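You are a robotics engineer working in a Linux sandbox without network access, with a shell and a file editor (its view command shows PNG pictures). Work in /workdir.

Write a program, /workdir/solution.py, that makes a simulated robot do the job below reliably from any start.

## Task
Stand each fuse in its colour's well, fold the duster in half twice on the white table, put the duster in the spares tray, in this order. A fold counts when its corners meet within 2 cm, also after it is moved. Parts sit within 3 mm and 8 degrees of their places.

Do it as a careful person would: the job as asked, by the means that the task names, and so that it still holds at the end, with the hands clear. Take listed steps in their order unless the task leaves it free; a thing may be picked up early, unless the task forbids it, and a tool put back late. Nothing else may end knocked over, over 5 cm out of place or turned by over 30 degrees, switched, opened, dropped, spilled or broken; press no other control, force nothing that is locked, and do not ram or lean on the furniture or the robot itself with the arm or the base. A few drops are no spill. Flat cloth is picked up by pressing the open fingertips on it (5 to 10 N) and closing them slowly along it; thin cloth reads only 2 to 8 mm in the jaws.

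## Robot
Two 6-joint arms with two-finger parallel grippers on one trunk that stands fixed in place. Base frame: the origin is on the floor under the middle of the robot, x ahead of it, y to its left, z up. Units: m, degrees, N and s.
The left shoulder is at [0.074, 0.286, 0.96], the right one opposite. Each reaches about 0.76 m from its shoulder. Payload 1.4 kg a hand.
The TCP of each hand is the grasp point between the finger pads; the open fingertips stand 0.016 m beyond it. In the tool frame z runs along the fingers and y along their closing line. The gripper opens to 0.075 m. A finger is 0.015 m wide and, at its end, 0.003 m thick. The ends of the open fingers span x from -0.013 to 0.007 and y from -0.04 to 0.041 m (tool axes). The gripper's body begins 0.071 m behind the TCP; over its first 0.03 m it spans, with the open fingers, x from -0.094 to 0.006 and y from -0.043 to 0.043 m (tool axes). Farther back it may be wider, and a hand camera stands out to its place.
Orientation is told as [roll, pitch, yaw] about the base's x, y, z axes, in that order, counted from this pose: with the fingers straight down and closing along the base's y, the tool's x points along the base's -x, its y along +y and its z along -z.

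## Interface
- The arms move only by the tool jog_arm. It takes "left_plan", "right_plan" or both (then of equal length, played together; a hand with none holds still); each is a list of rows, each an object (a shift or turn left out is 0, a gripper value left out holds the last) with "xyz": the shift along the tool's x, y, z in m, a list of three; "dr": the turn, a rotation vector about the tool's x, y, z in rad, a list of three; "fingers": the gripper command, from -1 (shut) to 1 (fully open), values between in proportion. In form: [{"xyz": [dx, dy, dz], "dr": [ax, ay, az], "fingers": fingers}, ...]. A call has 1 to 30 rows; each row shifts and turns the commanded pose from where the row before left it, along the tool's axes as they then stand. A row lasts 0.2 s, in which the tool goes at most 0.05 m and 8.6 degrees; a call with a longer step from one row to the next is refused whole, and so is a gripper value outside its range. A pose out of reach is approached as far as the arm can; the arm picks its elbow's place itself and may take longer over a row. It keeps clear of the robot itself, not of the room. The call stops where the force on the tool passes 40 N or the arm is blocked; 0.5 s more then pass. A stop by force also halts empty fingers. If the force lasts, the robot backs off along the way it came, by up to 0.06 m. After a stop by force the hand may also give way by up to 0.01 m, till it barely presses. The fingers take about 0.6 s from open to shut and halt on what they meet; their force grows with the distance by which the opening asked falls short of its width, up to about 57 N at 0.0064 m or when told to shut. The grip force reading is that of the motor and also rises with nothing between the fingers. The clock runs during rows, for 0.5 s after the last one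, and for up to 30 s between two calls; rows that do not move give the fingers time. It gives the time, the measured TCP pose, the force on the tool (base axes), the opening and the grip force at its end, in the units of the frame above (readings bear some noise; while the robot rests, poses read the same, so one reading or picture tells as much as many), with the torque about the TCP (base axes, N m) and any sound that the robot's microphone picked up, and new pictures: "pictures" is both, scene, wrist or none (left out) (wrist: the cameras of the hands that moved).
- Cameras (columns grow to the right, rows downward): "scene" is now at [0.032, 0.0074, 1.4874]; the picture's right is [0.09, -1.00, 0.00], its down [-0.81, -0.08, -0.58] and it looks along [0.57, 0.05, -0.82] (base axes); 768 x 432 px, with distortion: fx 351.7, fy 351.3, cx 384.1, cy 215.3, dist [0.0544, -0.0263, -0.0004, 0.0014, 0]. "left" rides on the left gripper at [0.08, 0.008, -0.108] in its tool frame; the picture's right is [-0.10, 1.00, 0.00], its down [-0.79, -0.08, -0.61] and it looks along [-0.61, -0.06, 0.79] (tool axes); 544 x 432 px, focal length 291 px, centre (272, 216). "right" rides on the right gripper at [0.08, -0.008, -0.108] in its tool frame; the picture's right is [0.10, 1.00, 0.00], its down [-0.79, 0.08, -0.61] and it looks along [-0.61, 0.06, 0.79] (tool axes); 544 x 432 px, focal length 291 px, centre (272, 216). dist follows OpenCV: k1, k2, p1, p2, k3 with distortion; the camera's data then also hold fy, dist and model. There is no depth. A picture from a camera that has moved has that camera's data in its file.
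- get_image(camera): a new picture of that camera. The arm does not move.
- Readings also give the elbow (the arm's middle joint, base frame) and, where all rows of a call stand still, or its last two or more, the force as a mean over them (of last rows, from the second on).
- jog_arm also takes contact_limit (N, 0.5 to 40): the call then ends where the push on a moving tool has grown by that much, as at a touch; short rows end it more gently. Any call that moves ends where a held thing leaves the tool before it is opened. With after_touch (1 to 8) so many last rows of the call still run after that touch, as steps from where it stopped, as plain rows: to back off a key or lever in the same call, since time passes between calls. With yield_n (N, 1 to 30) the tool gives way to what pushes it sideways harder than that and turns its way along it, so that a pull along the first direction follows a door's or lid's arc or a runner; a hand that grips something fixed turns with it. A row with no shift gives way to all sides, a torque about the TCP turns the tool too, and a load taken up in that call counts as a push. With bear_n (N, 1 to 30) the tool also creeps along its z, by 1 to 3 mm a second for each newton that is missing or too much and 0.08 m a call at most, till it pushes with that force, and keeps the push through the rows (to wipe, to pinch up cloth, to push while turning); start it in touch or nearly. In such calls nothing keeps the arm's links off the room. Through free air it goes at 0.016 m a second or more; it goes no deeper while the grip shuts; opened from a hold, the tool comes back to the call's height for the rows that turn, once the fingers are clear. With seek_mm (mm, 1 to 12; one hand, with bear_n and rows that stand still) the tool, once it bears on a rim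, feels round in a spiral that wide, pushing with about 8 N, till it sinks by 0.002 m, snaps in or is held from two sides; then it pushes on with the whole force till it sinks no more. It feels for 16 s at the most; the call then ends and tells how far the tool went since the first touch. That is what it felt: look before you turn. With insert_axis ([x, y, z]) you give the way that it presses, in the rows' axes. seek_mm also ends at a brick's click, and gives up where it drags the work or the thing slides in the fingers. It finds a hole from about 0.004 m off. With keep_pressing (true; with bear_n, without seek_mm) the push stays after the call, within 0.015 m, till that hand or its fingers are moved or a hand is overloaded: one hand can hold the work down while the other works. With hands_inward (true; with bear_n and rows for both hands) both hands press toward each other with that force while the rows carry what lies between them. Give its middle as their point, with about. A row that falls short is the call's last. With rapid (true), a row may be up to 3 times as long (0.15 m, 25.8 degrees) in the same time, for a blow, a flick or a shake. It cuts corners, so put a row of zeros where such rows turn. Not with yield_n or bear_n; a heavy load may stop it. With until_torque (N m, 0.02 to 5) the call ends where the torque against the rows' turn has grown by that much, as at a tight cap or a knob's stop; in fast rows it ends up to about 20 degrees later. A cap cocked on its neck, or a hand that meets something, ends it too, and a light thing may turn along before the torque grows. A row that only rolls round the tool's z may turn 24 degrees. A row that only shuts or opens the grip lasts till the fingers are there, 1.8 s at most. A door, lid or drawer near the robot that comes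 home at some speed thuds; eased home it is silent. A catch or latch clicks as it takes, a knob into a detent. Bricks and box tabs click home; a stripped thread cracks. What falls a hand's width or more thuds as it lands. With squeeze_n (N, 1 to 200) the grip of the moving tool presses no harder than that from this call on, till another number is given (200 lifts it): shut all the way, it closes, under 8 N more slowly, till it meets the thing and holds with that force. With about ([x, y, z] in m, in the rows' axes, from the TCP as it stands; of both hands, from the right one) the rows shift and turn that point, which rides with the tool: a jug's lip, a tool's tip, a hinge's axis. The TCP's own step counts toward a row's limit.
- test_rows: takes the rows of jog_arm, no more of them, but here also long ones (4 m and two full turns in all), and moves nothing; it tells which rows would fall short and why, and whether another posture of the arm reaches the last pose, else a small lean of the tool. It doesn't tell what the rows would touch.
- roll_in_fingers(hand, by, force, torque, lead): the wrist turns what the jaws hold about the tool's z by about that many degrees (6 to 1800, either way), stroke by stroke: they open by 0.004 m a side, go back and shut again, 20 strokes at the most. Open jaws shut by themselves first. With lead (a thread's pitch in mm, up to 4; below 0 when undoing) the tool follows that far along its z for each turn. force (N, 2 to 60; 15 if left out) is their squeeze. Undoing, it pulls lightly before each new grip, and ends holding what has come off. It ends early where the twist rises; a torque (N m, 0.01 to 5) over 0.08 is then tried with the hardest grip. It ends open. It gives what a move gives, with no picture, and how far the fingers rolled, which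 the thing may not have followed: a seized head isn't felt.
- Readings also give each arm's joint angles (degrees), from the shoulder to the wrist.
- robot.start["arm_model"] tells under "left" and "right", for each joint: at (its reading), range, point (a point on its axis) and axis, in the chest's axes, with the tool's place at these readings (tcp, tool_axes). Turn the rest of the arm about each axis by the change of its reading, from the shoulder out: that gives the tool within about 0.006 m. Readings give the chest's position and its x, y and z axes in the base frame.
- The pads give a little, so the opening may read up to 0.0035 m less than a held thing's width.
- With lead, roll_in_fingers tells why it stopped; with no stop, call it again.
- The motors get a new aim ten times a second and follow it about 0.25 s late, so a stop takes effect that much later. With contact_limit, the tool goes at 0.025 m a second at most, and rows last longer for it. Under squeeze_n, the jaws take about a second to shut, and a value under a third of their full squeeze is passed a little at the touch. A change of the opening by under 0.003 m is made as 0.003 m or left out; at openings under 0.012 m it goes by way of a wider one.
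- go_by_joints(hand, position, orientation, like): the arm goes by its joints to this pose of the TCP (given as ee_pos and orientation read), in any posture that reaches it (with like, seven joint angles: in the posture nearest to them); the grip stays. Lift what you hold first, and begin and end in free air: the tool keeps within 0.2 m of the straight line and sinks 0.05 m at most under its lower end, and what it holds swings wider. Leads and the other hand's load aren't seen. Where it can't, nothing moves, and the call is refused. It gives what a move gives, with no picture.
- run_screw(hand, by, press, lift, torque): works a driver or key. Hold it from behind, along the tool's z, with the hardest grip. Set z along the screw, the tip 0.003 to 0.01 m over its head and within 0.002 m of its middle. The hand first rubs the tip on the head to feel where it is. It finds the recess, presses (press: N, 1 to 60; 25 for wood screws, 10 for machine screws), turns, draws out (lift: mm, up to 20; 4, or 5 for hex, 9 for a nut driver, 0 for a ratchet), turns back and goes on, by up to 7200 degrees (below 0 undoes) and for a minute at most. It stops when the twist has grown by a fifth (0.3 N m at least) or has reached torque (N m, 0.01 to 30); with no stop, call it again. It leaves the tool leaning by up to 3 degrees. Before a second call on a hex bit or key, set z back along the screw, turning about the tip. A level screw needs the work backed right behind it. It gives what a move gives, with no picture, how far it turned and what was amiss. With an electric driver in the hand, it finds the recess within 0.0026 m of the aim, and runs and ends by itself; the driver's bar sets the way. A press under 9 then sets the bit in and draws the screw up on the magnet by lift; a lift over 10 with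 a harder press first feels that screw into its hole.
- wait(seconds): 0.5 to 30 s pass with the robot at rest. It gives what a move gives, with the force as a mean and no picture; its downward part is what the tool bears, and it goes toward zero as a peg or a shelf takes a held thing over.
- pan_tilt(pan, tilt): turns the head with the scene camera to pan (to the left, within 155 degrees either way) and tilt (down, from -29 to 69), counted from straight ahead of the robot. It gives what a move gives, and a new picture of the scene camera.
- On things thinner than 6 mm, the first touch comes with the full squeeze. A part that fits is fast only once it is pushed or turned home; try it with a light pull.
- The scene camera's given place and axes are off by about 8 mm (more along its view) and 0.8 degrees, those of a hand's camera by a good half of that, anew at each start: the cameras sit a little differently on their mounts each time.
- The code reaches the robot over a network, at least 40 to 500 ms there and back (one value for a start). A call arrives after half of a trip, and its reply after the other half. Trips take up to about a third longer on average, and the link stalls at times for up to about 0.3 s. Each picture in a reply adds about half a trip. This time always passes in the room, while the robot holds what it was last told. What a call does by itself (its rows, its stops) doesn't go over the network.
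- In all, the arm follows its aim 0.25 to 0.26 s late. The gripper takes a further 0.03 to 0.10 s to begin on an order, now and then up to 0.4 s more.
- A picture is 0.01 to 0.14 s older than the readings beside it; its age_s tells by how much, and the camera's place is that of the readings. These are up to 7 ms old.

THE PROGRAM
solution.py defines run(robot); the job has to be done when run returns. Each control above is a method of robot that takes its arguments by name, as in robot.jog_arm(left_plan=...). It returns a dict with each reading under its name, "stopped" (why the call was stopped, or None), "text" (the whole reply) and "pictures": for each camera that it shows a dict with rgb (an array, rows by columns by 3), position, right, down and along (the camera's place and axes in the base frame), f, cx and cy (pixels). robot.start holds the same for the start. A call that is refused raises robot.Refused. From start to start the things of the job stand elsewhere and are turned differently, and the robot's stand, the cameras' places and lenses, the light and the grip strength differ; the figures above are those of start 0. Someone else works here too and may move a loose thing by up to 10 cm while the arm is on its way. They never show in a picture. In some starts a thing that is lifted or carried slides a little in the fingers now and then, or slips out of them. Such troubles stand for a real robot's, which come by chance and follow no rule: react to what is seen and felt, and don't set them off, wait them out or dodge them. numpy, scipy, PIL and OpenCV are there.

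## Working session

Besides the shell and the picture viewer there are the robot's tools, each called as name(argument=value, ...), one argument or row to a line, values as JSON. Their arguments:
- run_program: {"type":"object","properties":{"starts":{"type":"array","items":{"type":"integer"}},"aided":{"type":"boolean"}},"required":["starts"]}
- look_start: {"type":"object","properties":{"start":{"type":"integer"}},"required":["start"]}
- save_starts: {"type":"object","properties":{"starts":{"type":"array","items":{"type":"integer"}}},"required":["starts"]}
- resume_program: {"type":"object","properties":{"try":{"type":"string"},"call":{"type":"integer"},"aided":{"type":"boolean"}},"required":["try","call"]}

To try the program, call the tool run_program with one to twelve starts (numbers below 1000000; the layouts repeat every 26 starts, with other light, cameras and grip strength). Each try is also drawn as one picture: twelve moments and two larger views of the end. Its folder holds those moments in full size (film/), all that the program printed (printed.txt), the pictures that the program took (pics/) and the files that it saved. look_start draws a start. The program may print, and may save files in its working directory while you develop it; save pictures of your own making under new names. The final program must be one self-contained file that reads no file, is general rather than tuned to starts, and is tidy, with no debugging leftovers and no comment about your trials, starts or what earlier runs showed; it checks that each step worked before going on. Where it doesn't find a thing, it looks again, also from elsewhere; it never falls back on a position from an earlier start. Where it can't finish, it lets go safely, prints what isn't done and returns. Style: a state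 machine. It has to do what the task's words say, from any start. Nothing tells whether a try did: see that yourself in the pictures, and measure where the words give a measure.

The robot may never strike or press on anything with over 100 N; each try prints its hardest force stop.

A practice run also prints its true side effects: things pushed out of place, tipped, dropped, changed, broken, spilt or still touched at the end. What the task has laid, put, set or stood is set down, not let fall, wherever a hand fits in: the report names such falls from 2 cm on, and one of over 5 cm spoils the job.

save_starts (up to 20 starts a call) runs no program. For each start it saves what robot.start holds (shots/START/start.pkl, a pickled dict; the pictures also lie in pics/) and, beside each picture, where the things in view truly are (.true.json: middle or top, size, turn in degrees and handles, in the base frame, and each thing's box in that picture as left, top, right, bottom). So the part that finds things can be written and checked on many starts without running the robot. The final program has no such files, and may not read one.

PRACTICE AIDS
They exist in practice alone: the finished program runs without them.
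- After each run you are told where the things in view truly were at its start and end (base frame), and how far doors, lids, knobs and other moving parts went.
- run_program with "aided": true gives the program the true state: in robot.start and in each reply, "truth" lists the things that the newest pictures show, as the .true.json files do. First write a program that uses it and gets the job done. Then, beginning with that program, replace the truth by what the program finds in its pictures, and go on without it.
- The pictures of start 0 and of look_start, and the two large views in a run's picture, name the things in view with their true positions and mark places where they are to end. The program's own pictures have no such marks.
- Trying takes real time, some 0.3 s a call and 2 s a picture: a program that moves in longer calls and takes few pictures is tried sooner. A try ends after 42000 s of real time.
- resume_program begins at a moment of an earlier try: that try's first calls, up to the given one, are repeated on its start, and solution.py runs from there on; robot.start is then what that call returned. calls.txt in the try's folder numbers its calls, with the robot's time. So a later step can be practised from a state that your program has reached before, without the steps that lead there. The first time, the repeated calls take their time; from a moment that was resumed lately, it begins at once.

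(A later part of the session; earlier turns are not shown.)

```bash
cd /workdir && for s in 53 61 55; do echo == $s; awk '/lay_half/,/place_strip/' runs/037_start$s/trace.txt | cut -c1-200; done
```

```text
== 53
#68 t=166 lay_half
TRUTH [[336 365 48] [379 57 39] [662 29 5] [654 386 5]] top 48 | 0-3 [-319 -10 43] 1-2 [-282 38 34] 2-3 [-4 -357 0] spread 470
TRUTH [[230 353 407] [241 16 388] [228 14 18] [220 378 50]] top 407 | 0-3 [9 -25 357] 1-2 [13 2 370] 2-3 [-5 -364 -32] spread 516
TRUTH [[572 362 135] [572 22 121] [288 9 1] [300 373 6]] top 135 | 0-3 [271 -20 129] 1-2 [284 3 120] 2-3 [-25 -363 -5] spread 472
#71 t=178 fold_back
  #72 pic scene
TRUTH [[572 362 135] [573 23 122] [288 9 1] [300 373 6]] top 135 | 0-3 [271 -20 129] 1-2 [285 4 121] 2-3 [-25 -363 -5] spread 472
laid [0.3034 0.198 0.7382] -2.328 0.3693
TRUTH [[424 358 132] [405 33 117] [288 9 1] [300 373 5]] top 132 | 0-3 [123 -19 127] 1-2 [118 20 116] 2-3 [-25 -363 -4] spread 397
TRUTH [[378 364 92] [360 33 78] [288 9 1] [296 373 2]] top 92 | 0-3 [82 -12 90] 1-2 [73 21 77] 2-3 [-21 -363 -1] spread 377
  #75 pic left
TRUTH [[378 364 92] [360 33 78] [288 9 1] [296 373 2]] top 92 | 0-3 [82 -12 90] 1-2 [73 21 77] 2-3 [-21 -363 -1] spread 377
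  corner left ([298.7 381.6 740.1], [-12 -1 0])
  #76 pic right
TRUTH [[378 364 92] [360 33 78] [288 9 1] [296 373 2]] top 92 | 0-3 [82 -12 90] 1-2 [73 21 77] 2-3 [-21 -363 -1] spread 377
  corner right ([287.8 12.7 740.4], [-8 -0 0])
TRUTH [[329 366 61] [319 35 50] [264 9 1] [261 373 3]] top 61 | 0-3 [68 -9 58] 1-2 [56 24 49] 2-3 [-10 -364 -2] spread 368
TRUTH [[329 367 49] [319 35 41] [264 9 1] [261 373 2]] top 49 | 0-3 [68 -8 47] 1-2 [56 24 40] 2-3 [-10 -364 -1] spread 367
   arrive {left: [3.131 3.4397 -1.1458], right: [0.3188 1.0904 1.9919]} ([-0.2 0.7 0.2], [-0.4 0.6 0.4])
TRUTH [[328 366 48] [319 35 41] [264 9 1] [261 373 2]] top 48 | 0-3 [67 -9 46] 1-2 [56 24 40] 2-3 [-10 -364 -1] spread 366
   arrive {left: [2.1467 2.9273 -1.4701]} ([-0.4 0.5 0.2])
  #80 pic left
TRUTH [[328 366 48] [319 35 41] [264 9 1] [261 373 2]] top 48 | 0-3 [67 -9 46] 1-2 [56 24 40] 2-3 [-10 -364 -1] spread 366
  #81 pic right
TRUTH [[328 366 48] [319 35 41] [264 9 1] [261 373 2]] top 48 | 0-3 [67 -9 46] 1-2 [56 24 40] 2-3 [-10 -364 -1] spread 366
   aimed {left: [325.3 358.2 766.6], right: [316.7 38.2 770.5]} 
TRUTH [[293 385 10] [298 22 12] [264 9 1] [261 373 7]] top 12 | 0-3 [32 11 3] 1-2 [34 12 11] 2-3 [-10 -364 -6] spread 377
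TRUTH [[293 385 10] [298 22 12] [264 9 1] [261 373 7]] top 12 | 0-3 [32 11 3] 1-2 [34 12 11] 2-3 [-10 -364 -6] spread 377
  #84 pic left
TRUTH [[293 385 10] [298 22 12] [264 9 1] [261 373 7]] top 12 | 0-3 [32 11 3] 1-2 [34 12 11] 2-3 [-10 -364 -6] spread 377
  #85 pic right
TRUTH [[293 385 10] [298 22 12] [264 9 1] [261 373 7]] top 12 | 0-3 [32 11 3] 1-2 [34 12 11] 2-3 [-10 -364 -6] spread 377
   released 
#85 t=198 survey_duster
TRUTH [[293 385 10] [298 22 12] [264 9 1] [261 373 7]] top 12 | 0-3 [34 6 3] 1-2 [36 7 11] 2-3 [-60 -359 -6] spread 377
TRUTH [[293 385 10] [298 22 12] [264 9 1] [261 373 7]] top 12 | 0-3 [34 6 3] 1-2 [36 7 11] 2-3 [-60 -359 -6] spread 377
  #88 pic scene
TRUTH [[293 385 10] [298 22 12] [264 9 1] [261 373 7]] top 12 | 0-3 [34 6 3] 1-2 [36 7 11] 2-3 [-60 -359 -6] spread 377
survey [0.2698 0.0159 0.7382] 0.3603 size 0.2066 0.384 1.001
#88 t=208 place_strip
== 61
#55 t=112 lay_half
TRUTH [[348 367 43] [369 44 40] [682 64 1] [664 380 5]] top 43 | 0-3 [-316 -2 38] 1-2 [-314 -9 39] 2-3 [7 -316 -4] spread 453
TRUTH [[236 357 408] [253 17 389] [243 11 20] [186 367 48]] top 408 | 0-3 [50 -12 360] 1-2 [10 6 369] 2-3 [45 -358 -28] spread 520
TRUTH [[571 371 135] [580 28 133] [305 0 1] [292 362 1]] top 135 | 0-3 [279 -1 134] 1-2 [276 18 132] 2-3 [0 -362 0] spread 476
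#58 t=123 fold_back
  #59 pic scene
TRUTH [[571 371 135] [580 28 133] [305 0 1] [292 362 1]] top 135 | 0-3 [279 -1 134] 1-2 [276 18 132] 2-3 [0 -362 0] spread 476
laid [0.3079 0.189 0.7435] 0 0.366
TRUTH [[423 360 123] [424 26 119] [305 0 1] [292 362 1]] top 123 | 0-3 [131 -7 122] 1-2 [120 22 118] 2-3 [0 -362 0] spread 398
TRUTH [[377 365 86] [376 24 77] [305 0 1] [287 362 1]] top 86 | 0-3 [90 0 85] 1-2 [72 22 76] 2-3 [5 -362 0] spread 382
  #62 pic left
TRUTH [[377 365 86] [376 24 77] [305 0 1] [287 362 1]] top 86 | 0-3 [90 0 85] 1-2 [72 22 76] 2-3 [5 -362 0] spread 382
  corner left ([289.9 369 741.5], [-18 -5 0])
  #63 pic right
TRUTH [[377 365 86] [376 24 77] [305 0 1] [287 362 1]] top 86 | 0-3 [90 0 85] 1-2 [72 22 76] 2-3 [5 -362 0] spread 382
  corner right ([294.9 -1 742.6], [-13 -5 0])
TRUTH [[324 359 56] [330 20 51] [275 -4 1] [248 357 1]] top 56 | 0-3 [76 -1 55] 1-2 [56 22 50] 2-3 [14 -362 0] spread 370
TRUTH [[322 360 43] [334 22 43] [275 -4 1] [248 357 1]] top 43 | 0-3 [74 0 42] 1-2 [60 24 42] 2-3 [14 -362 0] spread 369
   arrive {left: [-0.0346 1.4382 -1.5849], right: [1.0482 0.1244 2.482]} ([-0.5 0.4 0.1], [-0.4 0.8 0.2])
  #66 pic left
TRUTH [[322 360 43] [334 22 43] [275 -4 1] [248 357 1]] top 43 | 0-3 [74 0 42] 1-2 [60 24 42] 2-3 [14 -362 0] spread 369
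  #67 pic right
TRUTH [[322 360 43] [334 22 43] [275 -4 1] [248 357 1]] top 43 | 0-3 [74 0 42] 1-2 [60 24 42] 2-3 [14 -362 0] spread 369
   aimed {left: [315.5 345.1 767.9], right: [323.7 24.7 773.1]} 
TRUTH [[283 371 7] [307 7 11] [275 -4 1] [247 357 1]] top 11 | 0-3 [36 13 6] 1-2 [32 10 10] 2-3 [15 -362 0] spread 375
TRUTH [[283 371 7] [307 7 11] [275 -4 1] [247 357 1]] top 11 | 0-3 [36 13 6] 1-2 [32 10 10] 2-3 [15 -362 0] spread 375
  #70 pic left
TRUTH [[283 371 7] [307 7 11] [275 -4 1] [247 357 1]] top 11 | 0-3 [36 13 6] 1-2 [32 10 10] 2-3 [15 -362 0] spread 375
  #71 pic right
TRUTH [[283 371 7] [307 7 11] [275 -4 1] [247 357 1]] top 11 | 0-3 [36 13 6] 1-2 [32 10 10] 2-3 [15 -362 0] spread 375
   released 
#71 t=136 survey_duster
TRUTH [[283 371 7] [307 7 11] [275 -4 1] [247 357 1]] top 11 | 0-3 [38 8 6] 1-2 [33 5 10] 2-3 [-35 -360 0] spread 375
TRUTH [[283 371 7] [307 7 11] [275 -4 1] [247 357 1]] top 11 | 0-3 [38 8 6] 1-2 [33 5 10] 2-3 [-35 -360 0] spread 375
  #74 pic scene
TRUTH [[283 371 7] [307 7 11] [275 -4 1] [247 357 1]] top 11 | 0-3 [38 8 6] 1-2 [33 5 10] 2-3 [-35 -360 0] spread 375
survey [0.2758 0.0009 0.7435] 2.171 size 0.2069 0.3858 1.004
#74 t=144 place_strip
== 55
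#57 t=133 lay_half
TRUTH [[345 383 40] [341 58 31] [661 48 1] [660 382 3]] top 40 | 0-3 [-315 12 37] 1-2 [-319 21 30] 2-3 [-11 -334 -2] spread 462
TRUTH [[234 359 408] [240 20 385] [244 10 16] [178 367 49]] top 408 | 0-3 [56 -10 359] 1-2 [-4 10 369] 2-3 [54 -359 -33] spread 525
TRUTH [[568 371 140] [569 29 119] [287 7 1] [288 372 5]] top 140 | 0-3 [280 -11 135] 1-2 [283 12 118] 2-3 [-14 -365 -4] spread 480
#60 t=144 fold_back
  #61 pic scene
TRUTH [[568 371 140] [569 29 120] [287 7 1] [288 372 5]] top 140 | 0-3 [280 -11 135] 1-2 [283 12 119] 2-3 [-14 -365 -4] spread 480
laid [0.3042 0.1957 0.7441] -1.623 0.3706
TRUTH [[420 364 124] [404 37 113] [287 7 1] [288 372 5]] top 124 | 0-3 [132 -13 119] 1-2 [118 26 112] 2-3 [-14 -365 -4] spread 400
TRUTH [[372 369 87] [359 38 73] [287 7 1] [285 372 1]] top 87 | 0-3 [87 -6 86] 1-2 [73 28 72] 2-3 [-11 -365 0] spread 382
  #64 pic left
TRUTH [[372 369 86] [358 39 74] [287 7 1] [285 372 1]] top 86 | 0-3 [87 -6 85] 1-2 [72 30 73] 2-3 [-11 -365 0] spread 381
  corner left ([293.5 381.2 740.2], [-16 1 0])
  #65 pic right
TRUTH [[372 369 86] [358 39 74] [287 7 1] [285 372 1]] top 86 | 0-3 [87 -6 85] 1-2 [72 30 73] 2-3 [-11 -365 0] spread 381
  corner right ([290.9 8.4 742.7], [-8 -2 0])
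TRUTH [[320 371 57] [317 36 47] [286 8 1] [279 372 1]] top 57 | 0-3 [41 -2 56] 1-2 [32 27 46] 2-3 [-6 -364 0] spread 369
TRUTH [[319 371 44] [317 38 38] [286 8 1] [278 373 3]] top 44 | 0-3 [41 -3 41] 1-2 [32 29 37] 2-3 [-5 -365 -2] spread 367
   arrive {left: [-0.5118 1.2916 0.304], right: [1.8404 3.2163 1.7193]} ([-0 0.4 0.1], [-0.8 0.8 0.3])
TRUTH [[319 371 44] [316 37 36] [286 8 1] [278 373 3]] top 44 | 0-3 [41 -3 41] 1-2 [31 28 35] 2-3 [-5 -365 -2] spread 367
   arrive {right: [1.3587 2.6432 -0.7049]} ([-0.5 0.6 0.3])
  #69 pic left
TRUTH [[319 371 44] [316 37 35] [286 8 1] [278 373 3]] top 44 | 0-3 [41 -3 41] 1-2 [31 28 34] 2-3 [-5 -365 -2] spread 367
  #70 pic right
TRUTH [[319 371 44] [316 37 35] [286 8 1] [278 373 3]] top 44 | 0-3 [41 -3 41] 1-2 [31 28 34] 2-3 [-5 -365 -2] spread 367
   aimed {left: [317.7 356.4 768.5], right: [320.6 35.8 770]} 
TRUTH [[276 377 12] [292 21 10] [286 8 1] [276 376 1]] top 13 | 0-3 [0 1 11] 1-2 [6 13 9] 2-3 [-3 -368 0] spread 369
TRUTH [[276 377 12] [292 21 10] [286 8 1] [276 376 1]] top 13 | 0-3 [0 1 11] 1-2 [6 13 9] 2-3 [-3 -368 0] spread 369
  #73 pic left
TRUTH [[276 377 12] [292 21 10] [286 8 1] [276 376 1]] top 13 | 0-3 [0 1 11] 1-2 [6 13 9] 2-3 [-3 -368 0] spread 369
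  #74 pic right
TRUTH [[276 377 12] [292 21 10] [286 8 1] [276 376 1]] top 13 | 0-3 [0 1 11] 1-2 [6 13 9] 2-3 [-3 -368 0] spread 369
   released 
#74 t=161 survey_duster
TRUTH [[276 377 12] [292 21 10] [286 8 1] [276 376 1]] top 13 | 0-3 [0 1 11] 1-2 [8 12 9] 2-3 [-54 -364 0] spread 369
TRUTH [[276 377 12] [292 21 10] [286 8 1] [276 376 1]] top 13 | 0-3 [0 1 11] 1-2 [8 12 9] 2-3 [-54 -364 0] spread 369
  #77 pic scene
TRUTH [[276 377 12] [292 21 10] [286 8 1] [276 376 1]] top 13 | 0-3 [0 1 11] 1-2 [8 12 9] 2-3 [-54 -364 0] spread 369
survey [0.2949 0.012 0.7441] 0 size 0.1905 0.3832 1.01
#77 t=170 place_strip
```

```bash
cd /workdir; for s in 55 58 63 64 66 71; do echo == $s; awk '/pinch_square/,0' runs/037_start$s/trace.txt | grep -E "closed|press" | cut -c1-200; done; python dev/at.py 37 ' rim' -1,-2 4 0.6 - 55 58 63 64 66 71; cat dev/at.py | head -30
```

```text
== 55
   pressed {right: ([-2.1 -5.9 -2.8], 10.2)}
   closed {right: (11.4, 6, [5 -42 -3])}
== 58
   pressed {right: ([-3.7 -3.9 -3.9], 10.4)}
   pressed {right: ([-3.4 -4 -3.8], 9.7)}
   closed {right: (3.4, 14, [11 -14 -4])}
== 63
   pressed {right: ([-3.9 -6.2 -4.2], 10.2)}
   pressed {right: ([-4.1 -5.9 -4.4], 11.9)}
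   closed {right: (5.5, 10, [9 -18 -3])}
== 64
   pressed {right: ([-4.8 -4.4 -3.4], 9.5)}
   pressed {right: ([-4.5 -4.4 -3.6], 10.1)}
   closed {right: (6.1, 20, [11 -13 -2])}
== 66
   pressed {right: ([-3.6 -5 -3.6], 10.7)}
   pressed {right: ([-4.4 -4.6 -3.7], 10.6)}
   closed {right: (11.1, 16, [2 -39 -3])}
== 71
   pressed {right: ([-3.1 -5.5 -3.2], 9.4)}
   pressed {right: ([-3 -5.5 -3.4], 12.3)}
   closed {right: (1.9, 10, [9 -16 -4])}
"""at.py RUN 'regex' offsets(comma, in pictures before(-)/after(+) the line) cols scale crop starts..."""
import sys,re,cv2,numpy as np
run,pat,offs,cols,scale,crop,*starts=sys.argv[1:]; cols=int(cols); scale=float(scale); ims=[]
nth=0
if '@' in pat: pat,nth=pat.split('@'); nth=int(nth)
for s in starts:
    d=f'/workdir/runs/{run}_start{s}'; L=open(d+'/trace.txt').read().split('\n')
    hits=[i for i,l in enumerate(L) if re.search(pat,l)]
    if len(hits)<=(nth if nth>=0 else -nth-1): continue
    i=hits[nth]; pics=[(j,*re.match(r'\s*#(\d+) pic (\w)',l).groups()) for j,l in enumerate(L) if re.match(r'\s*#\d+ pic',l)]
    for o in map(int,offs.split(',')):
        c=[p for p in pics if p[0]<i] if o<0 else [p for p in pics if p[0]>i]
        try: _,n,cam=c[o if o<0 else o-1]
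        except IndexError: continue
        im=cv2.imread(f'{d}/p{int(n):03d}{cam}.png')
        if crop!='-': x0,y0,x1,y1=map(int,crop.split(',')); im=im[y0:y1,x0:x1]
        if cam!='s': im=im[::-1,::-1]
        im=cv2.resize(im,None,fx=scale,fy=scale,interpolation=cv2.INTER_CUBIC if scale>1 else cv2.INTER_AREA); cv2.putText(im,f'{s}:{n}{cam}',(2,12),0,0.45,(255,0,0),1); ims.append(im)
h,w=max(i.shape[0] for i in ims),max(i.shape[1] for i in ims); out=np.zeros((h*-(-len(ims)//cols),w*cols,3),np.uint8)
for k,im in enumerate(ims): out[k//cols*h:k//cols*h+im.shape[0],k%cols*w:k%cols*w+im.shape[1]]=im
cv2.imwrite('/tmp/a.png',out); print(out.shape)Traceback (most recent call last):
  File "/workdir/dev/at.py", line 7, in <module>
    d=f'/workdir/runs/{run}_start{s}'; L=open(d+'/trace.txt').read().split('\n')
                                         ~~~~^^^^^^^^^^^^^^^^
FileNotFoundError: [Errno 2] No such file or directory: '/workdir/runs/37_start55/trace.txt'
```

View /tmp/a.png

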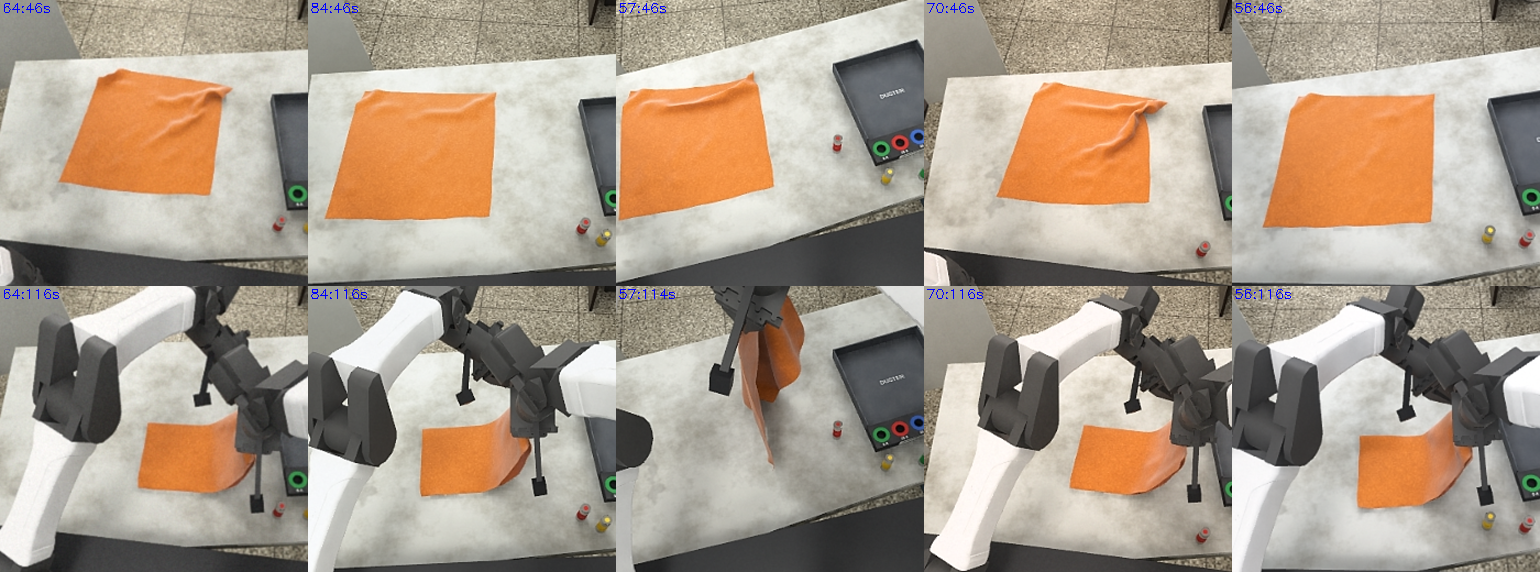

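```bash
cd /workdir && sed -i "s|runs/{run}_start|runs/{int(run):03d}_start|" dev/at.py && python dev/at.py 37 ' rim' -3,-2,-1,2 4 0.5 - 55 58 64 66 71
```

```text
(1080, 1536, 3)
```

View /tmp/a.png

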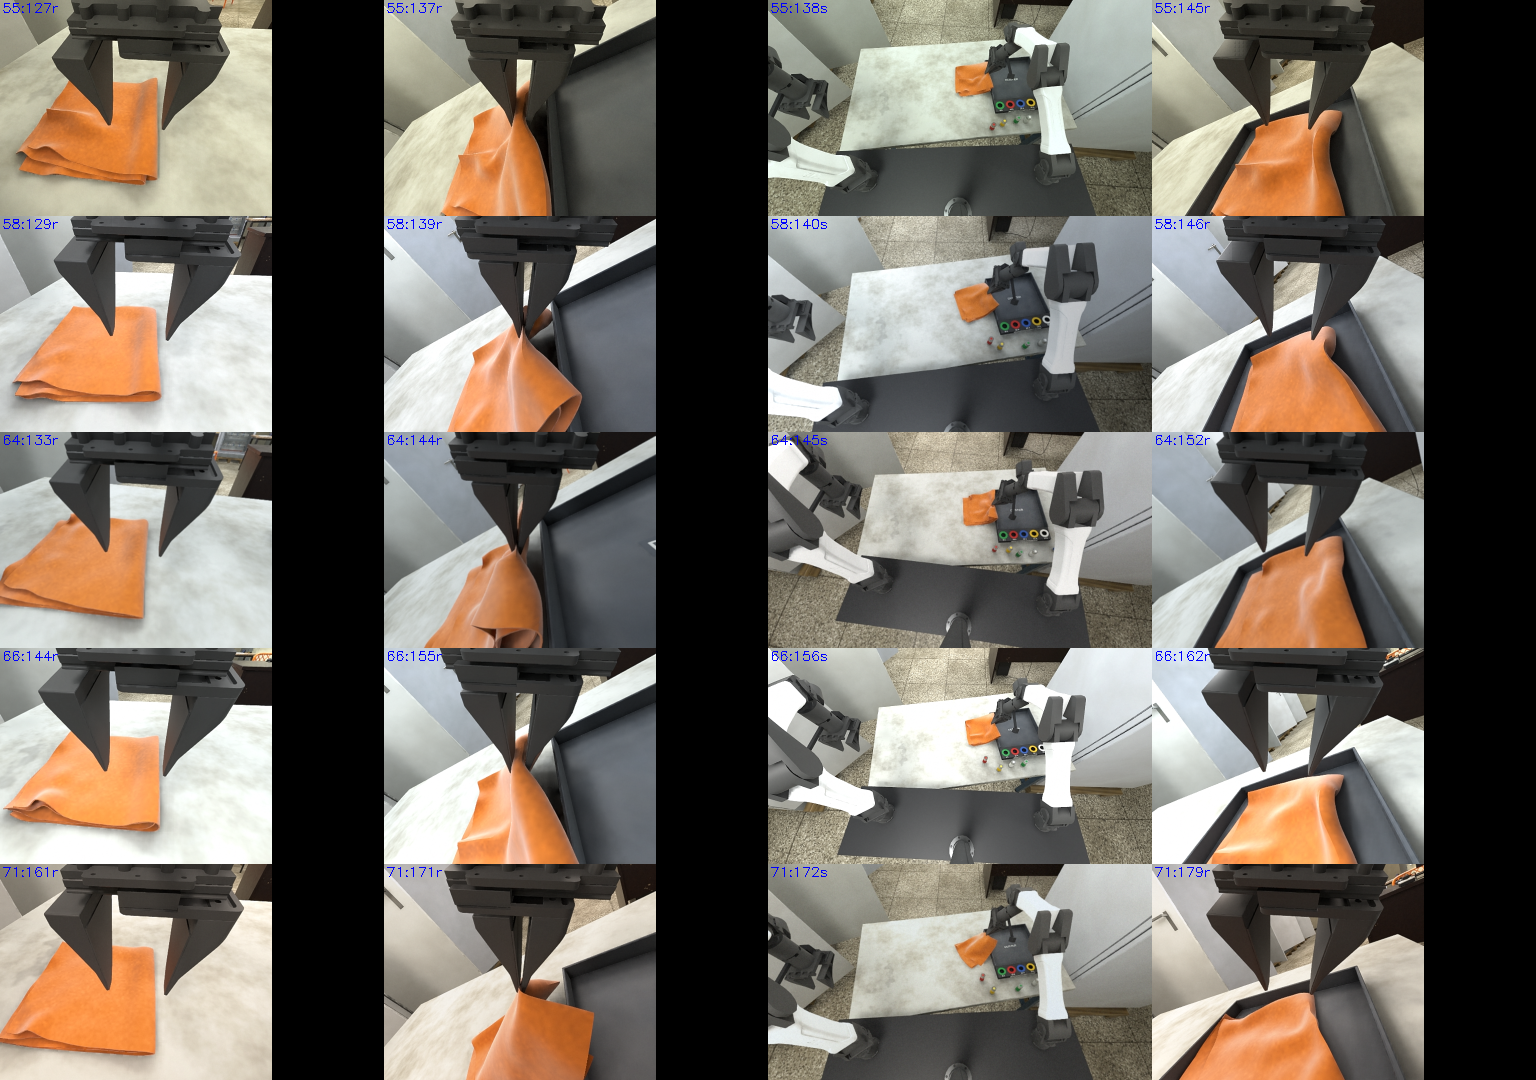

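```bash
cd /workdir && for s in 53 55 56 57 58 61 63 64 66 70 71; do echo "== $s $(grep -E "closed" runs/037_start$s/trace.txt | head -5 | sed 's/ *closed //; s/left/L/g; s/right/R/g' | tr -d '\n' | cut -c1-260)"; done; sed -n '/^class Pinch/,$p' src/d_cloth_vision.py; sed -n '/^def pressing/,/^def within/p;/    def move/,$p' src/c_rig.py
```

```text
== 53 {L: (2.4, 8, [-6 -5 0]), R: (2.4, 24, [-3 6 -0])}{L: (1.8, 0, [-9 6 -1]), R: (1.2, 0, [-5 -7 -0])}{L: (1.8, 0, [-12 5 -0]), R: (1.8, 0, [-4 -5 -0])}{R: (1.8, 24, [-6 -7 -0])}{L: (7.2, 0, [-6 -12 3])}
== 55 {L: (2.3, 12, [-5 -4 2]), R: (2.6, 26, [-5 4 2])}{L: (1.8, 0, [-13 4 -0]), R: (1.8, 0, [-5 -2 0])}{R: (2.6, 24, [-4 -3 -0])}{L: (4.4, 0, [-3 -12 2])}{R: (11.4, 6, [5 -42 -3])}
== 56 {L: (3.1, 0, [-8 -6 1]), R: (2.6, 22, [-5 4 2])}{L: (1.8, 0, [-11 7 -0]), R: (1.3, 0, [-5 -6 -0])}{R: (2.6, 24, [-5 -3 -0])}{L: (3.1, 0, [-1 -12 0])}
== 57 {L: (2.3, 2, [-8 -1 -0]), R: (5.3, 14, [-8 3 -1])}{L: (1.7, 0, [-17 4 -0]), R: (1.7, 0, [-5 -7 -0])}{R: (2.3, 24, [-3 -3 -1])}{L: (2.6, 0, [-2 -11 -1])}
== 58 {L: (3.4, 2, [-9 -1 0]), R: (2, 12, [-6 0 -0])}{L: (1.7, 0, [-12 5 -0]), R: (1.7, 0, [-4 -6 -1])}{R: (2.4, 24, [-3 -4 -1])}{L: (6.1, 0, [2 -14 -0])}{R: (3.4, 14, [11 -14 -4])}
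== 61 {L: (2.5, 0, [-4 1 -0]), R: (2.7, 16, [-3 7 -1])}{L: (1.7, 0, [-12 6 -0]), R: (1.7, 0, [-6 -6 0])}{R: (1.9, 24, [-6 -5 0])}{L: (6.3, 2, [0 -13 1])}
== 63 {L: (2.5, 0, [-4 1 0]), R: (2.4, 22, [-6 3 -1])}{L: (2, 0, [-15 3 -1]), R: (1.8, 0, [-3 -3 -0])}{R: (2.7, 24, [-4 -4 -0])}{L: (4.9, 0, [-1 -14 -0])}{R: (5.5, 10, [9 -18 -3])}
== 64 {L: (2.4, 0, [-6 1 0]), R: (2.4, 28, [-6 4 -1])}{L: (1.8, 0, [-10 7 0]), R: (1.4, 0, [-7 -7 -1])}{R: (2.2, 24, [-5 -2 0])}{L: (4.2, 0, [6 -15 1])}{R: (6.1, 20, [11 -13 -2])}
== 66 {L: (2, 0, [-9 -6 3]), R: (2.4, 22, [-3 4 5])}{L: (1.7, 0, [-10 7 -1]), R: (1.7, 0, [-6 -7 -0])}{R: (2.4, 24, [-4 -3 -0])}{L: (6.1, 0, [8 -11 2])}{R: (11.1, 16, [2 -39 -3])}
== 70 {L: (2.7, 0, [-7 2 -0]), R: (2.3, 26, [-7 6 -1])}{L: (1.8, 0, [-13 7 0]), R: (1.4, 0, [-4 -1 0])}{R: (2.5, 24, [-3 -6 0])}{L: (1.3, 0, [1 -8 -1])}{R: (1.6, 24, [-5 -7 -0])}
== 71 {L: (2.7, 10, [-4 -1 1]), R: (3.8, 22, [-6 -0 2])}{L: (1.9, 0, [-17 4 -0]), R: (1.1, 0, [-3 -5 -0])}{L: (1.9, 0, [-14 5 -1]), R: (1.5, 0, [-5 -4 -1])}{L: (1.9, 0, [-12 4 -1]), R: (1.5, 0, [-2 -6 -1])}{R: (2.3, 24, [-3 -4 -1])}
class Pinch:
    """A way of taking flat cloth: one fingertip pins it down while the outer one sweeps in to it.

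    outer is 1 for the finger on the hand's left, -1 for the other, and 0 if both are to sweep."""
    OPENING, FORCE = 0.052, 7

    def __init__(self, hand, pin, yaw, outer, layers=1, least_lean=0):
        self.pin, self.yaw, self.outer, self.layers = pin + layers * LAYER * UP, yaw, outer, layers
        for self.lean in range(least_lean, 51, 2):
            spots = self.spot(self.OPENING), self.spot(self.OPENING, 0.025), self.spot(0.02)
            if all(reachable(hand, *tips_at(*spot), elbow=30) for spot in spots):
                break

    def spot(self, opening, rise=0.0):
        """The point between the fingertips, and axes tilted to keep the outer one on the table."""
        span = opening + 0.0046
        tilt = min(np.degrees(self.layers * LAYER / span) - 1, 6 + 4.5 * self.layers)
        axes = stance(self.yaw, self.lean, self.outer * tilt)
        return self.pin + self.outer * axes[:, 1] * span / 2 + rise * UP, axes


    def move(self, routes, step=0.034, opening=None, onward=False, **options):
        """Lead hands through poses, leg by leg together; tells whether they got through.

        A move starts from where a hand is, which takes out what it missed by; or, onward, from
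        where it was last sent, which keeps the pull or push that it has. The jaws take on an
        opening at the start, or one for each leg."""
        paths = {hand: [self.aim[hand][0] if onward else self.reading(hand)] for hand in routes}
        first_rows = [0]
        for leg in zip(*routes.values()):
            ways = {}
            for hand, pose in zip(routes, leg):
                start, goal = paths[hand][-1], self.models[hand].reading_for(*pose)
                ways[hand] = start, goal[0] - start[0], turn_between(start[1], goal[1])
            count = 1 + int(max(max(np.linalg.norm(shift) / step, np.linalg.norm(rotation) / 0.11)
                                for _, shift, rotation in ways.values()))
            first_rows.append(first_rows[-1] + count)
            for hand, (start, shift, rotation) in ways.items():
                paths[hand] += [(start[0] + share * shift, turn(share * rotation) @ start[1])
                                for share in np.arange(1, count + 1) / count]
        plans = {hand: self.rows(hand, path) for hand, path in paths.items()}
        if opening is not None:
            for plan in plans.values():
                for row, width in zip(first_rows, np.atleast_1d(opening)):
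                    plan[row]['fingers'] = fingers(width)
        return self.jog(plans, **options)

    def shift(self, hand, by, **options):
        position, axes = self.pose(hand)
        return self.move({hand: [(position + by, axes)]}, **options)

    def arrive(self, goals, within=0.002, passes=3):
        """Lower hands onto poses; tells whether they are now that near.

        Every joint comes from the side that it would go on from, so that a hand stays true
        further down. A hand that misses comes again, with the miss taken off."""
        for _ in range(passes):
            routes = {}
            for hand, goal in goals.items():
                shifts, turns, _ = self.models[hand].levers(*goal)
                rates = np.linalg.solve(np.hstack([shifts, turns]).T, [*-UP, 0, 0, 0])
                routes[hand] = [jointed(hand, *goal, np.where(rates < -0.1, 2, -2) * self.PLAY), goal]
            if not self.move(routes, step=0.006):
                return False
            misses = {hand: self.pose(hand)[0] - goal[0] for hand, goal in goals.items()}
            note('   arrive', {hand: 1e3 * miss for hand, miss in misses.items()},
                 [np.degrees(turn_between(self.pose(h)[1], goals[h][1])).round(1) for h in goals])
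            goals = {hand: goal for hand, goal in goals.items()
                     if np.linalg.norm(misses[hand] * [1, 1, 0.4]) > within
                     or np.linalg.norm(turn_between(self.pose(hand)[1], goal[1])) > 0.02}
            if not goals:
                return True
        return False

    def route(self, hand, position, axes, level):
        """Poses that lead up to a level, across, and down to a pose, all within reach."""
        start, first = self.pose(hand)
        rotation = turn_between(first, axes)
        count = 1 + int(max(gap(start, position) / 0.06, np.linalg.norm(rotation) / 0.3))
        way = []
        for share in np.linspace(0, 1, count + 1):
            point = start + share * (position - start)
            way.append(within_reach(hand, at_level(point, max(point[2], level)),
                                    turn(share * rotation) @ first))
        if start[2] > level - 0.01:
            way.pop(0)
        if position[2] >= level:
            way.pop()
        return way + [(position, axes)]

    def travel(self, goals, level, **options):
        """Take hands to poses through free air, no lower on the way than a level."""
        routes = {hand: self.route(hand, *goal, level) for hand, goal in goals.items()}
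        legs = max(len(route) for route in routes.values())
        return self.move({hand: route + route[-1:] * (legs - len(route))
                          for hand, route in routes.items()}, **options)

    def press(self, spots, force):
        """Press fingertips on spots (point, axes); gives how much higher they rest, or None."""
        above = {hand: tips_at(point + 0.016 * UP, axes) for hand, (point, axes) in spots.items()}
        self.move({hand: [pose] for hand, pose in above.items()}, step=0.02)
        self.arrive(above, passes=2)
        if any(np.linalg.norm(self.pose(hand)[0] - above[hand][0]) > 0.01 for hand in spots):
            return None
        rises = dict.fromkeys(spots, 0.0)
        for _ in range(3):
            self.move({hand: [pressing(hand, point + rises[hand] * UP, axes, force)]
                       for hand, (point, axes) in spots.items()}, step=0.006, onward=True)
            before, rises = rises, {hand: self.fingertips(hand)[2] - spots[hand][0][2] for hand in spots}
            note('   pressed', {h: (np.round(1e3 * (self.fingertips(h) - spots[h][0]), 1),
                                    self.reply[h + '_wrist_force'][2]) for h in spots})
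            if all(abs(rises[hand] - before[hand]) < 0.003 for hand in spots):
                break
        return rises

    def grip(self, hands, opening, **options):
        self.jog({hand: [{'fingers': fingers(opening)}] for hand in hands}, **options)


def jointed(hand, position, axes, changes):
    """A pose after small changes (rad) of the joints."""
    _, joints, points = posture(hand, position, axes)
    return position + changes @ np.cross(joints, position - points), turn(changes @ joints) @ axes


def pressing(hand, point, axes, force):
def pressing(hand, point, axes, force):
    """The pose to ask for, so that the soft joints press the fingertips straight down on a point."""
    """The pose to ask for, so that the soft joints press the fingertips straight down on a point."""
    position, _ = tips_at(point, axes)
    position, _ = tips_at(point, axes)
    _, joints, points = posture(hand, position, axes)
    _, joints, points = posture(hand, position, axes)
    torques = np.cross(joints, point - points) @ (-force * UP)
    torques = np.cross(joints, point - points) @ (-force * UP)
    return jointed(hand, position, axes, torques / JOINT_STIFFNESS)
    return jointed(hand, position, axes, torques / JOINT_STIFFNESS)




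def fingers(opening):
def fingers(opening):
    return float(np.clip(2 * opening / FULL_OPENING - 1, -1, 1))
    return float(np.clip(2 * opening / FULL_OPENING - 1, -1, 1))




def within_reach(hand, position, axes):
def within_reach(hand, position, axes):
    """This pose, or else the nearest one within reach that is leaned outward or lies higher."""
    side = np.cross(unit(flat(position - ARM_BASE[hand])), UP)
    options = sorted(itertools.product(range(0, 61, 4), (0, 0.02, 0.04, 0.06, 0.08)),
                     key=lambda option: option[0] + 300 * option[1])
    for lean, rise in options:
        pose = position + rise * UP, turn(np.radians(lean) * side) @ axes
        if reachable(hand, *pose, elbow=30):
            return pose
    return position, axes


def viewpoint(hand, target, axes, distance, lowest, slant=17):
    """A pose, near these axes, whose camera sees a target at a slant (degrees) to the fingers."""
    sight = CAMERA_IN_TOOL + distance * toward(90 + slant)[[0, 2, 1]]
    side = np.cross(unit(flat(target - ARM_BASE[hand])), UP)
    for lean in sorted(range(-12, 70, 3), key=abs):
        leaned = turn(np.radians(lean) * side) @ axes
        position = target - leaned @ sight
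        position[2] = max(position[2], lowest)
        if reachable(hand, position, leaned):
            return position, leaned
    return None
```

```bash
cd /workdir && python dev/at.py 37 ' released@1' -4,-2,-3,-1 4 0.62 - 55 56 58 66 71
```

```text
(1340, 1348, 3)
```

View /tmp/a.png

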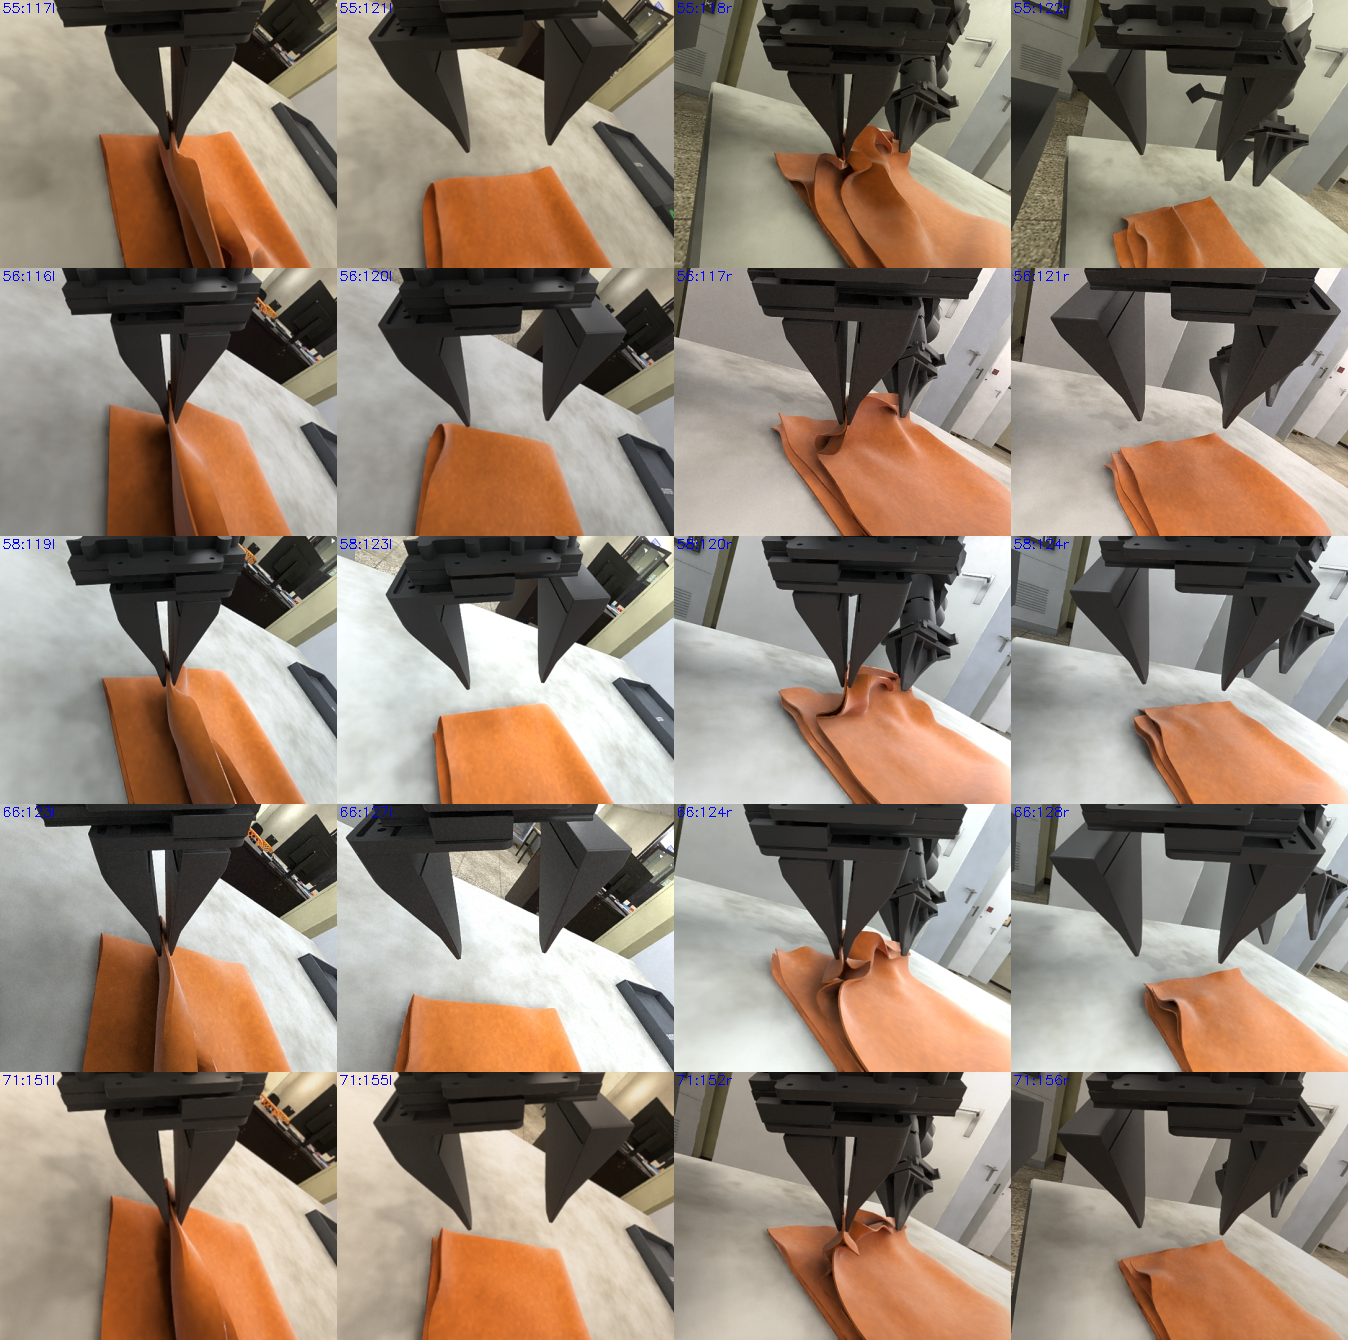

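```bash
cd /workdir && awk '/choose_places/,0' runs/037_start75/trace.txt | grep -v -E "arrive|pic" | uniq | sed 's/| 0-3.*//' | cut -c1-170 | head -42; echo; awk '/pinch_strip/,0' runs/037_start70/trace.txt | grep -v -E "arrive|TRUTH" | cut -c1-170 | head -24; python dev/at.py 37 ' crease' -3,-2,-1 6 0.45 - 70 71 66 56
```

```text
#28 t=50 choose_places
bench [0.31 0.18 0.727] 14 [0.35 0.0694 0.727]
#28 t=50 survey_duster
TRUTH [[508 330 1] [493 201 28] [555 144 1] [674 368 1]] top 78 
survey [0.5267 0.141 0.727] 8.616 size 0.2058 0.1848 1.065
#29 t=50 pinch_heap
TRUTH [[508 330 1] [493 201 28] [555 144 1] [674 368 1]] top 78 
  corner left ([674.3 350.5 727], [-6 -23 0])
TRUTH [[508 330 1] [493 201 28] [555 144 1] [674 368 1]] top 78 
  corner right ([544.1 142.2 727], [-7 -2 0])
TRUTH [[508 330 1] [493 201 28] [555 144 1] [674 368 1]] top 78 
TRUTH [[508 330 1] [493 201 28] [555 144 1] [674 371 1]] top 77 
TRUTH [[508 330 1] [493 201 28] [555 144 1] [675 371 1]] top 77 
#35 t=65 drop_step
TRUTH [[508 330 1] [493 201 28] [555 144 1] [675 371 1]] top 77 
TRUTH [[508 330 1] [493 201 28] [555 144 1] [676 371 1]] top 77 
#37 t=68 survey_duster
TRUTH [[508 330 1] [493 201 28] [555 144 1] [676 371 1]] top 77 
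survey [0.5287 0.1396 0.727] 9.913 size 0.2086 0.1881 1.057
#40 t=78 pinch_heap
TRUTH [[508 330 1] [493 201 28] [555 144 1] [676 371 1]] top 77 
  corner left ([677.1 353.3 727], [-7 -23 0])
TRUTH [[508 330 1] [493 201 28] [555 144 1] [676 371 1]] top 77 
  corner right ([543.3 141.5 727], [-8 -2 0])
TRUTH [[508 330 1] [493 201 28] [555 144 1] [676 371 1]] top 77 
TRUTH [[508 330 1] [493 201 28] [556 143 1] [687 371 1]] top 77 
   pressed {left: ([4.8 0.3 0.6], 8.5), right: ([-1.9 1 -7.6], 11.3)}
TRUTH [[508 330 1] [493 201 28] [556 143 1] [687 371 1]] top 77 
   pressed {left: ([5.3 0.4 0.9], 10.6), right: ([-0.5 5.5 -7.9], 10.4)}
TRUTH [[508 329 1] [493 202 28] [556 162 4] [680 343 0]] top 74 
   closed {left: (2.4, 30, [7 -1 -0]), right: (2.4, 48, [0 15 -0])}
#49 t=100 spread
TRUTH [[508 329 1] [493 202 28] [550 155 16] [671 344 20]] top 72 
TRUTH [[488 326 1] [472 193 2] [500 85 173] [435 357 150]] top 182 
TRUTH [[216 387 72] [309 48 63] [355 16 405] [273 341 385]] top 409 
TRUTH [[250 386 -9] [353 30 2] [662 101 54] [576 429 18]] top 54 
TRUTH [[253 387 -6] [353 30 2] [701 106 5] [618 453 1]] top 15 
#55 t=117 survey_duster
TRUTH [[253 387 -6] [353 30 2] [701 106 5] [618 453 1]] top 15 
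survey [0.3291 0.0319 0.727] 11.69 size 0.379 0.3742 0.9997
#58 t=126 pinch_edge
TRUTH [[253 387 -6] [353 30 2] [701 106 5] [618 453 1]] top 15 

#87 t=208 pinch_strip
  #89 pic right
  corner right ([323.2 44.4 746.6], [-7 -11 0])
   pressed {right: ([-2.9 -4 1.2], 10.9)}
   closed {right: (2.5, 24, [-3 -6 0])}
  #94 pic right
   stack 
  #98 pic left
  corner left ([486.6 61.2 745.2], [-21 -25 0])
   pressed {left: ([-4.9 3.8 0.9], 8.5)}
   closed {left: (1.3, 0, [1 -8 -1])}
  #104 pic left
   crease 
#104 t=240 fold_over
  #106 pic scene
#106 t=246 drop_step
#109 t=252 survey_duster
  #112 pic scene
survey [0.3732 -0.0947 0.7446] 16.56 size 0.187 0.37 0.984
#112 t=261 place_strip
  #114 pic left
  corner left ([262 264.6 742.1], [-10 8 0])
  #115 pic right
  corner right ([376.4 -92 747.8], [-1 -2 0])
(388, 1470, 3)
```

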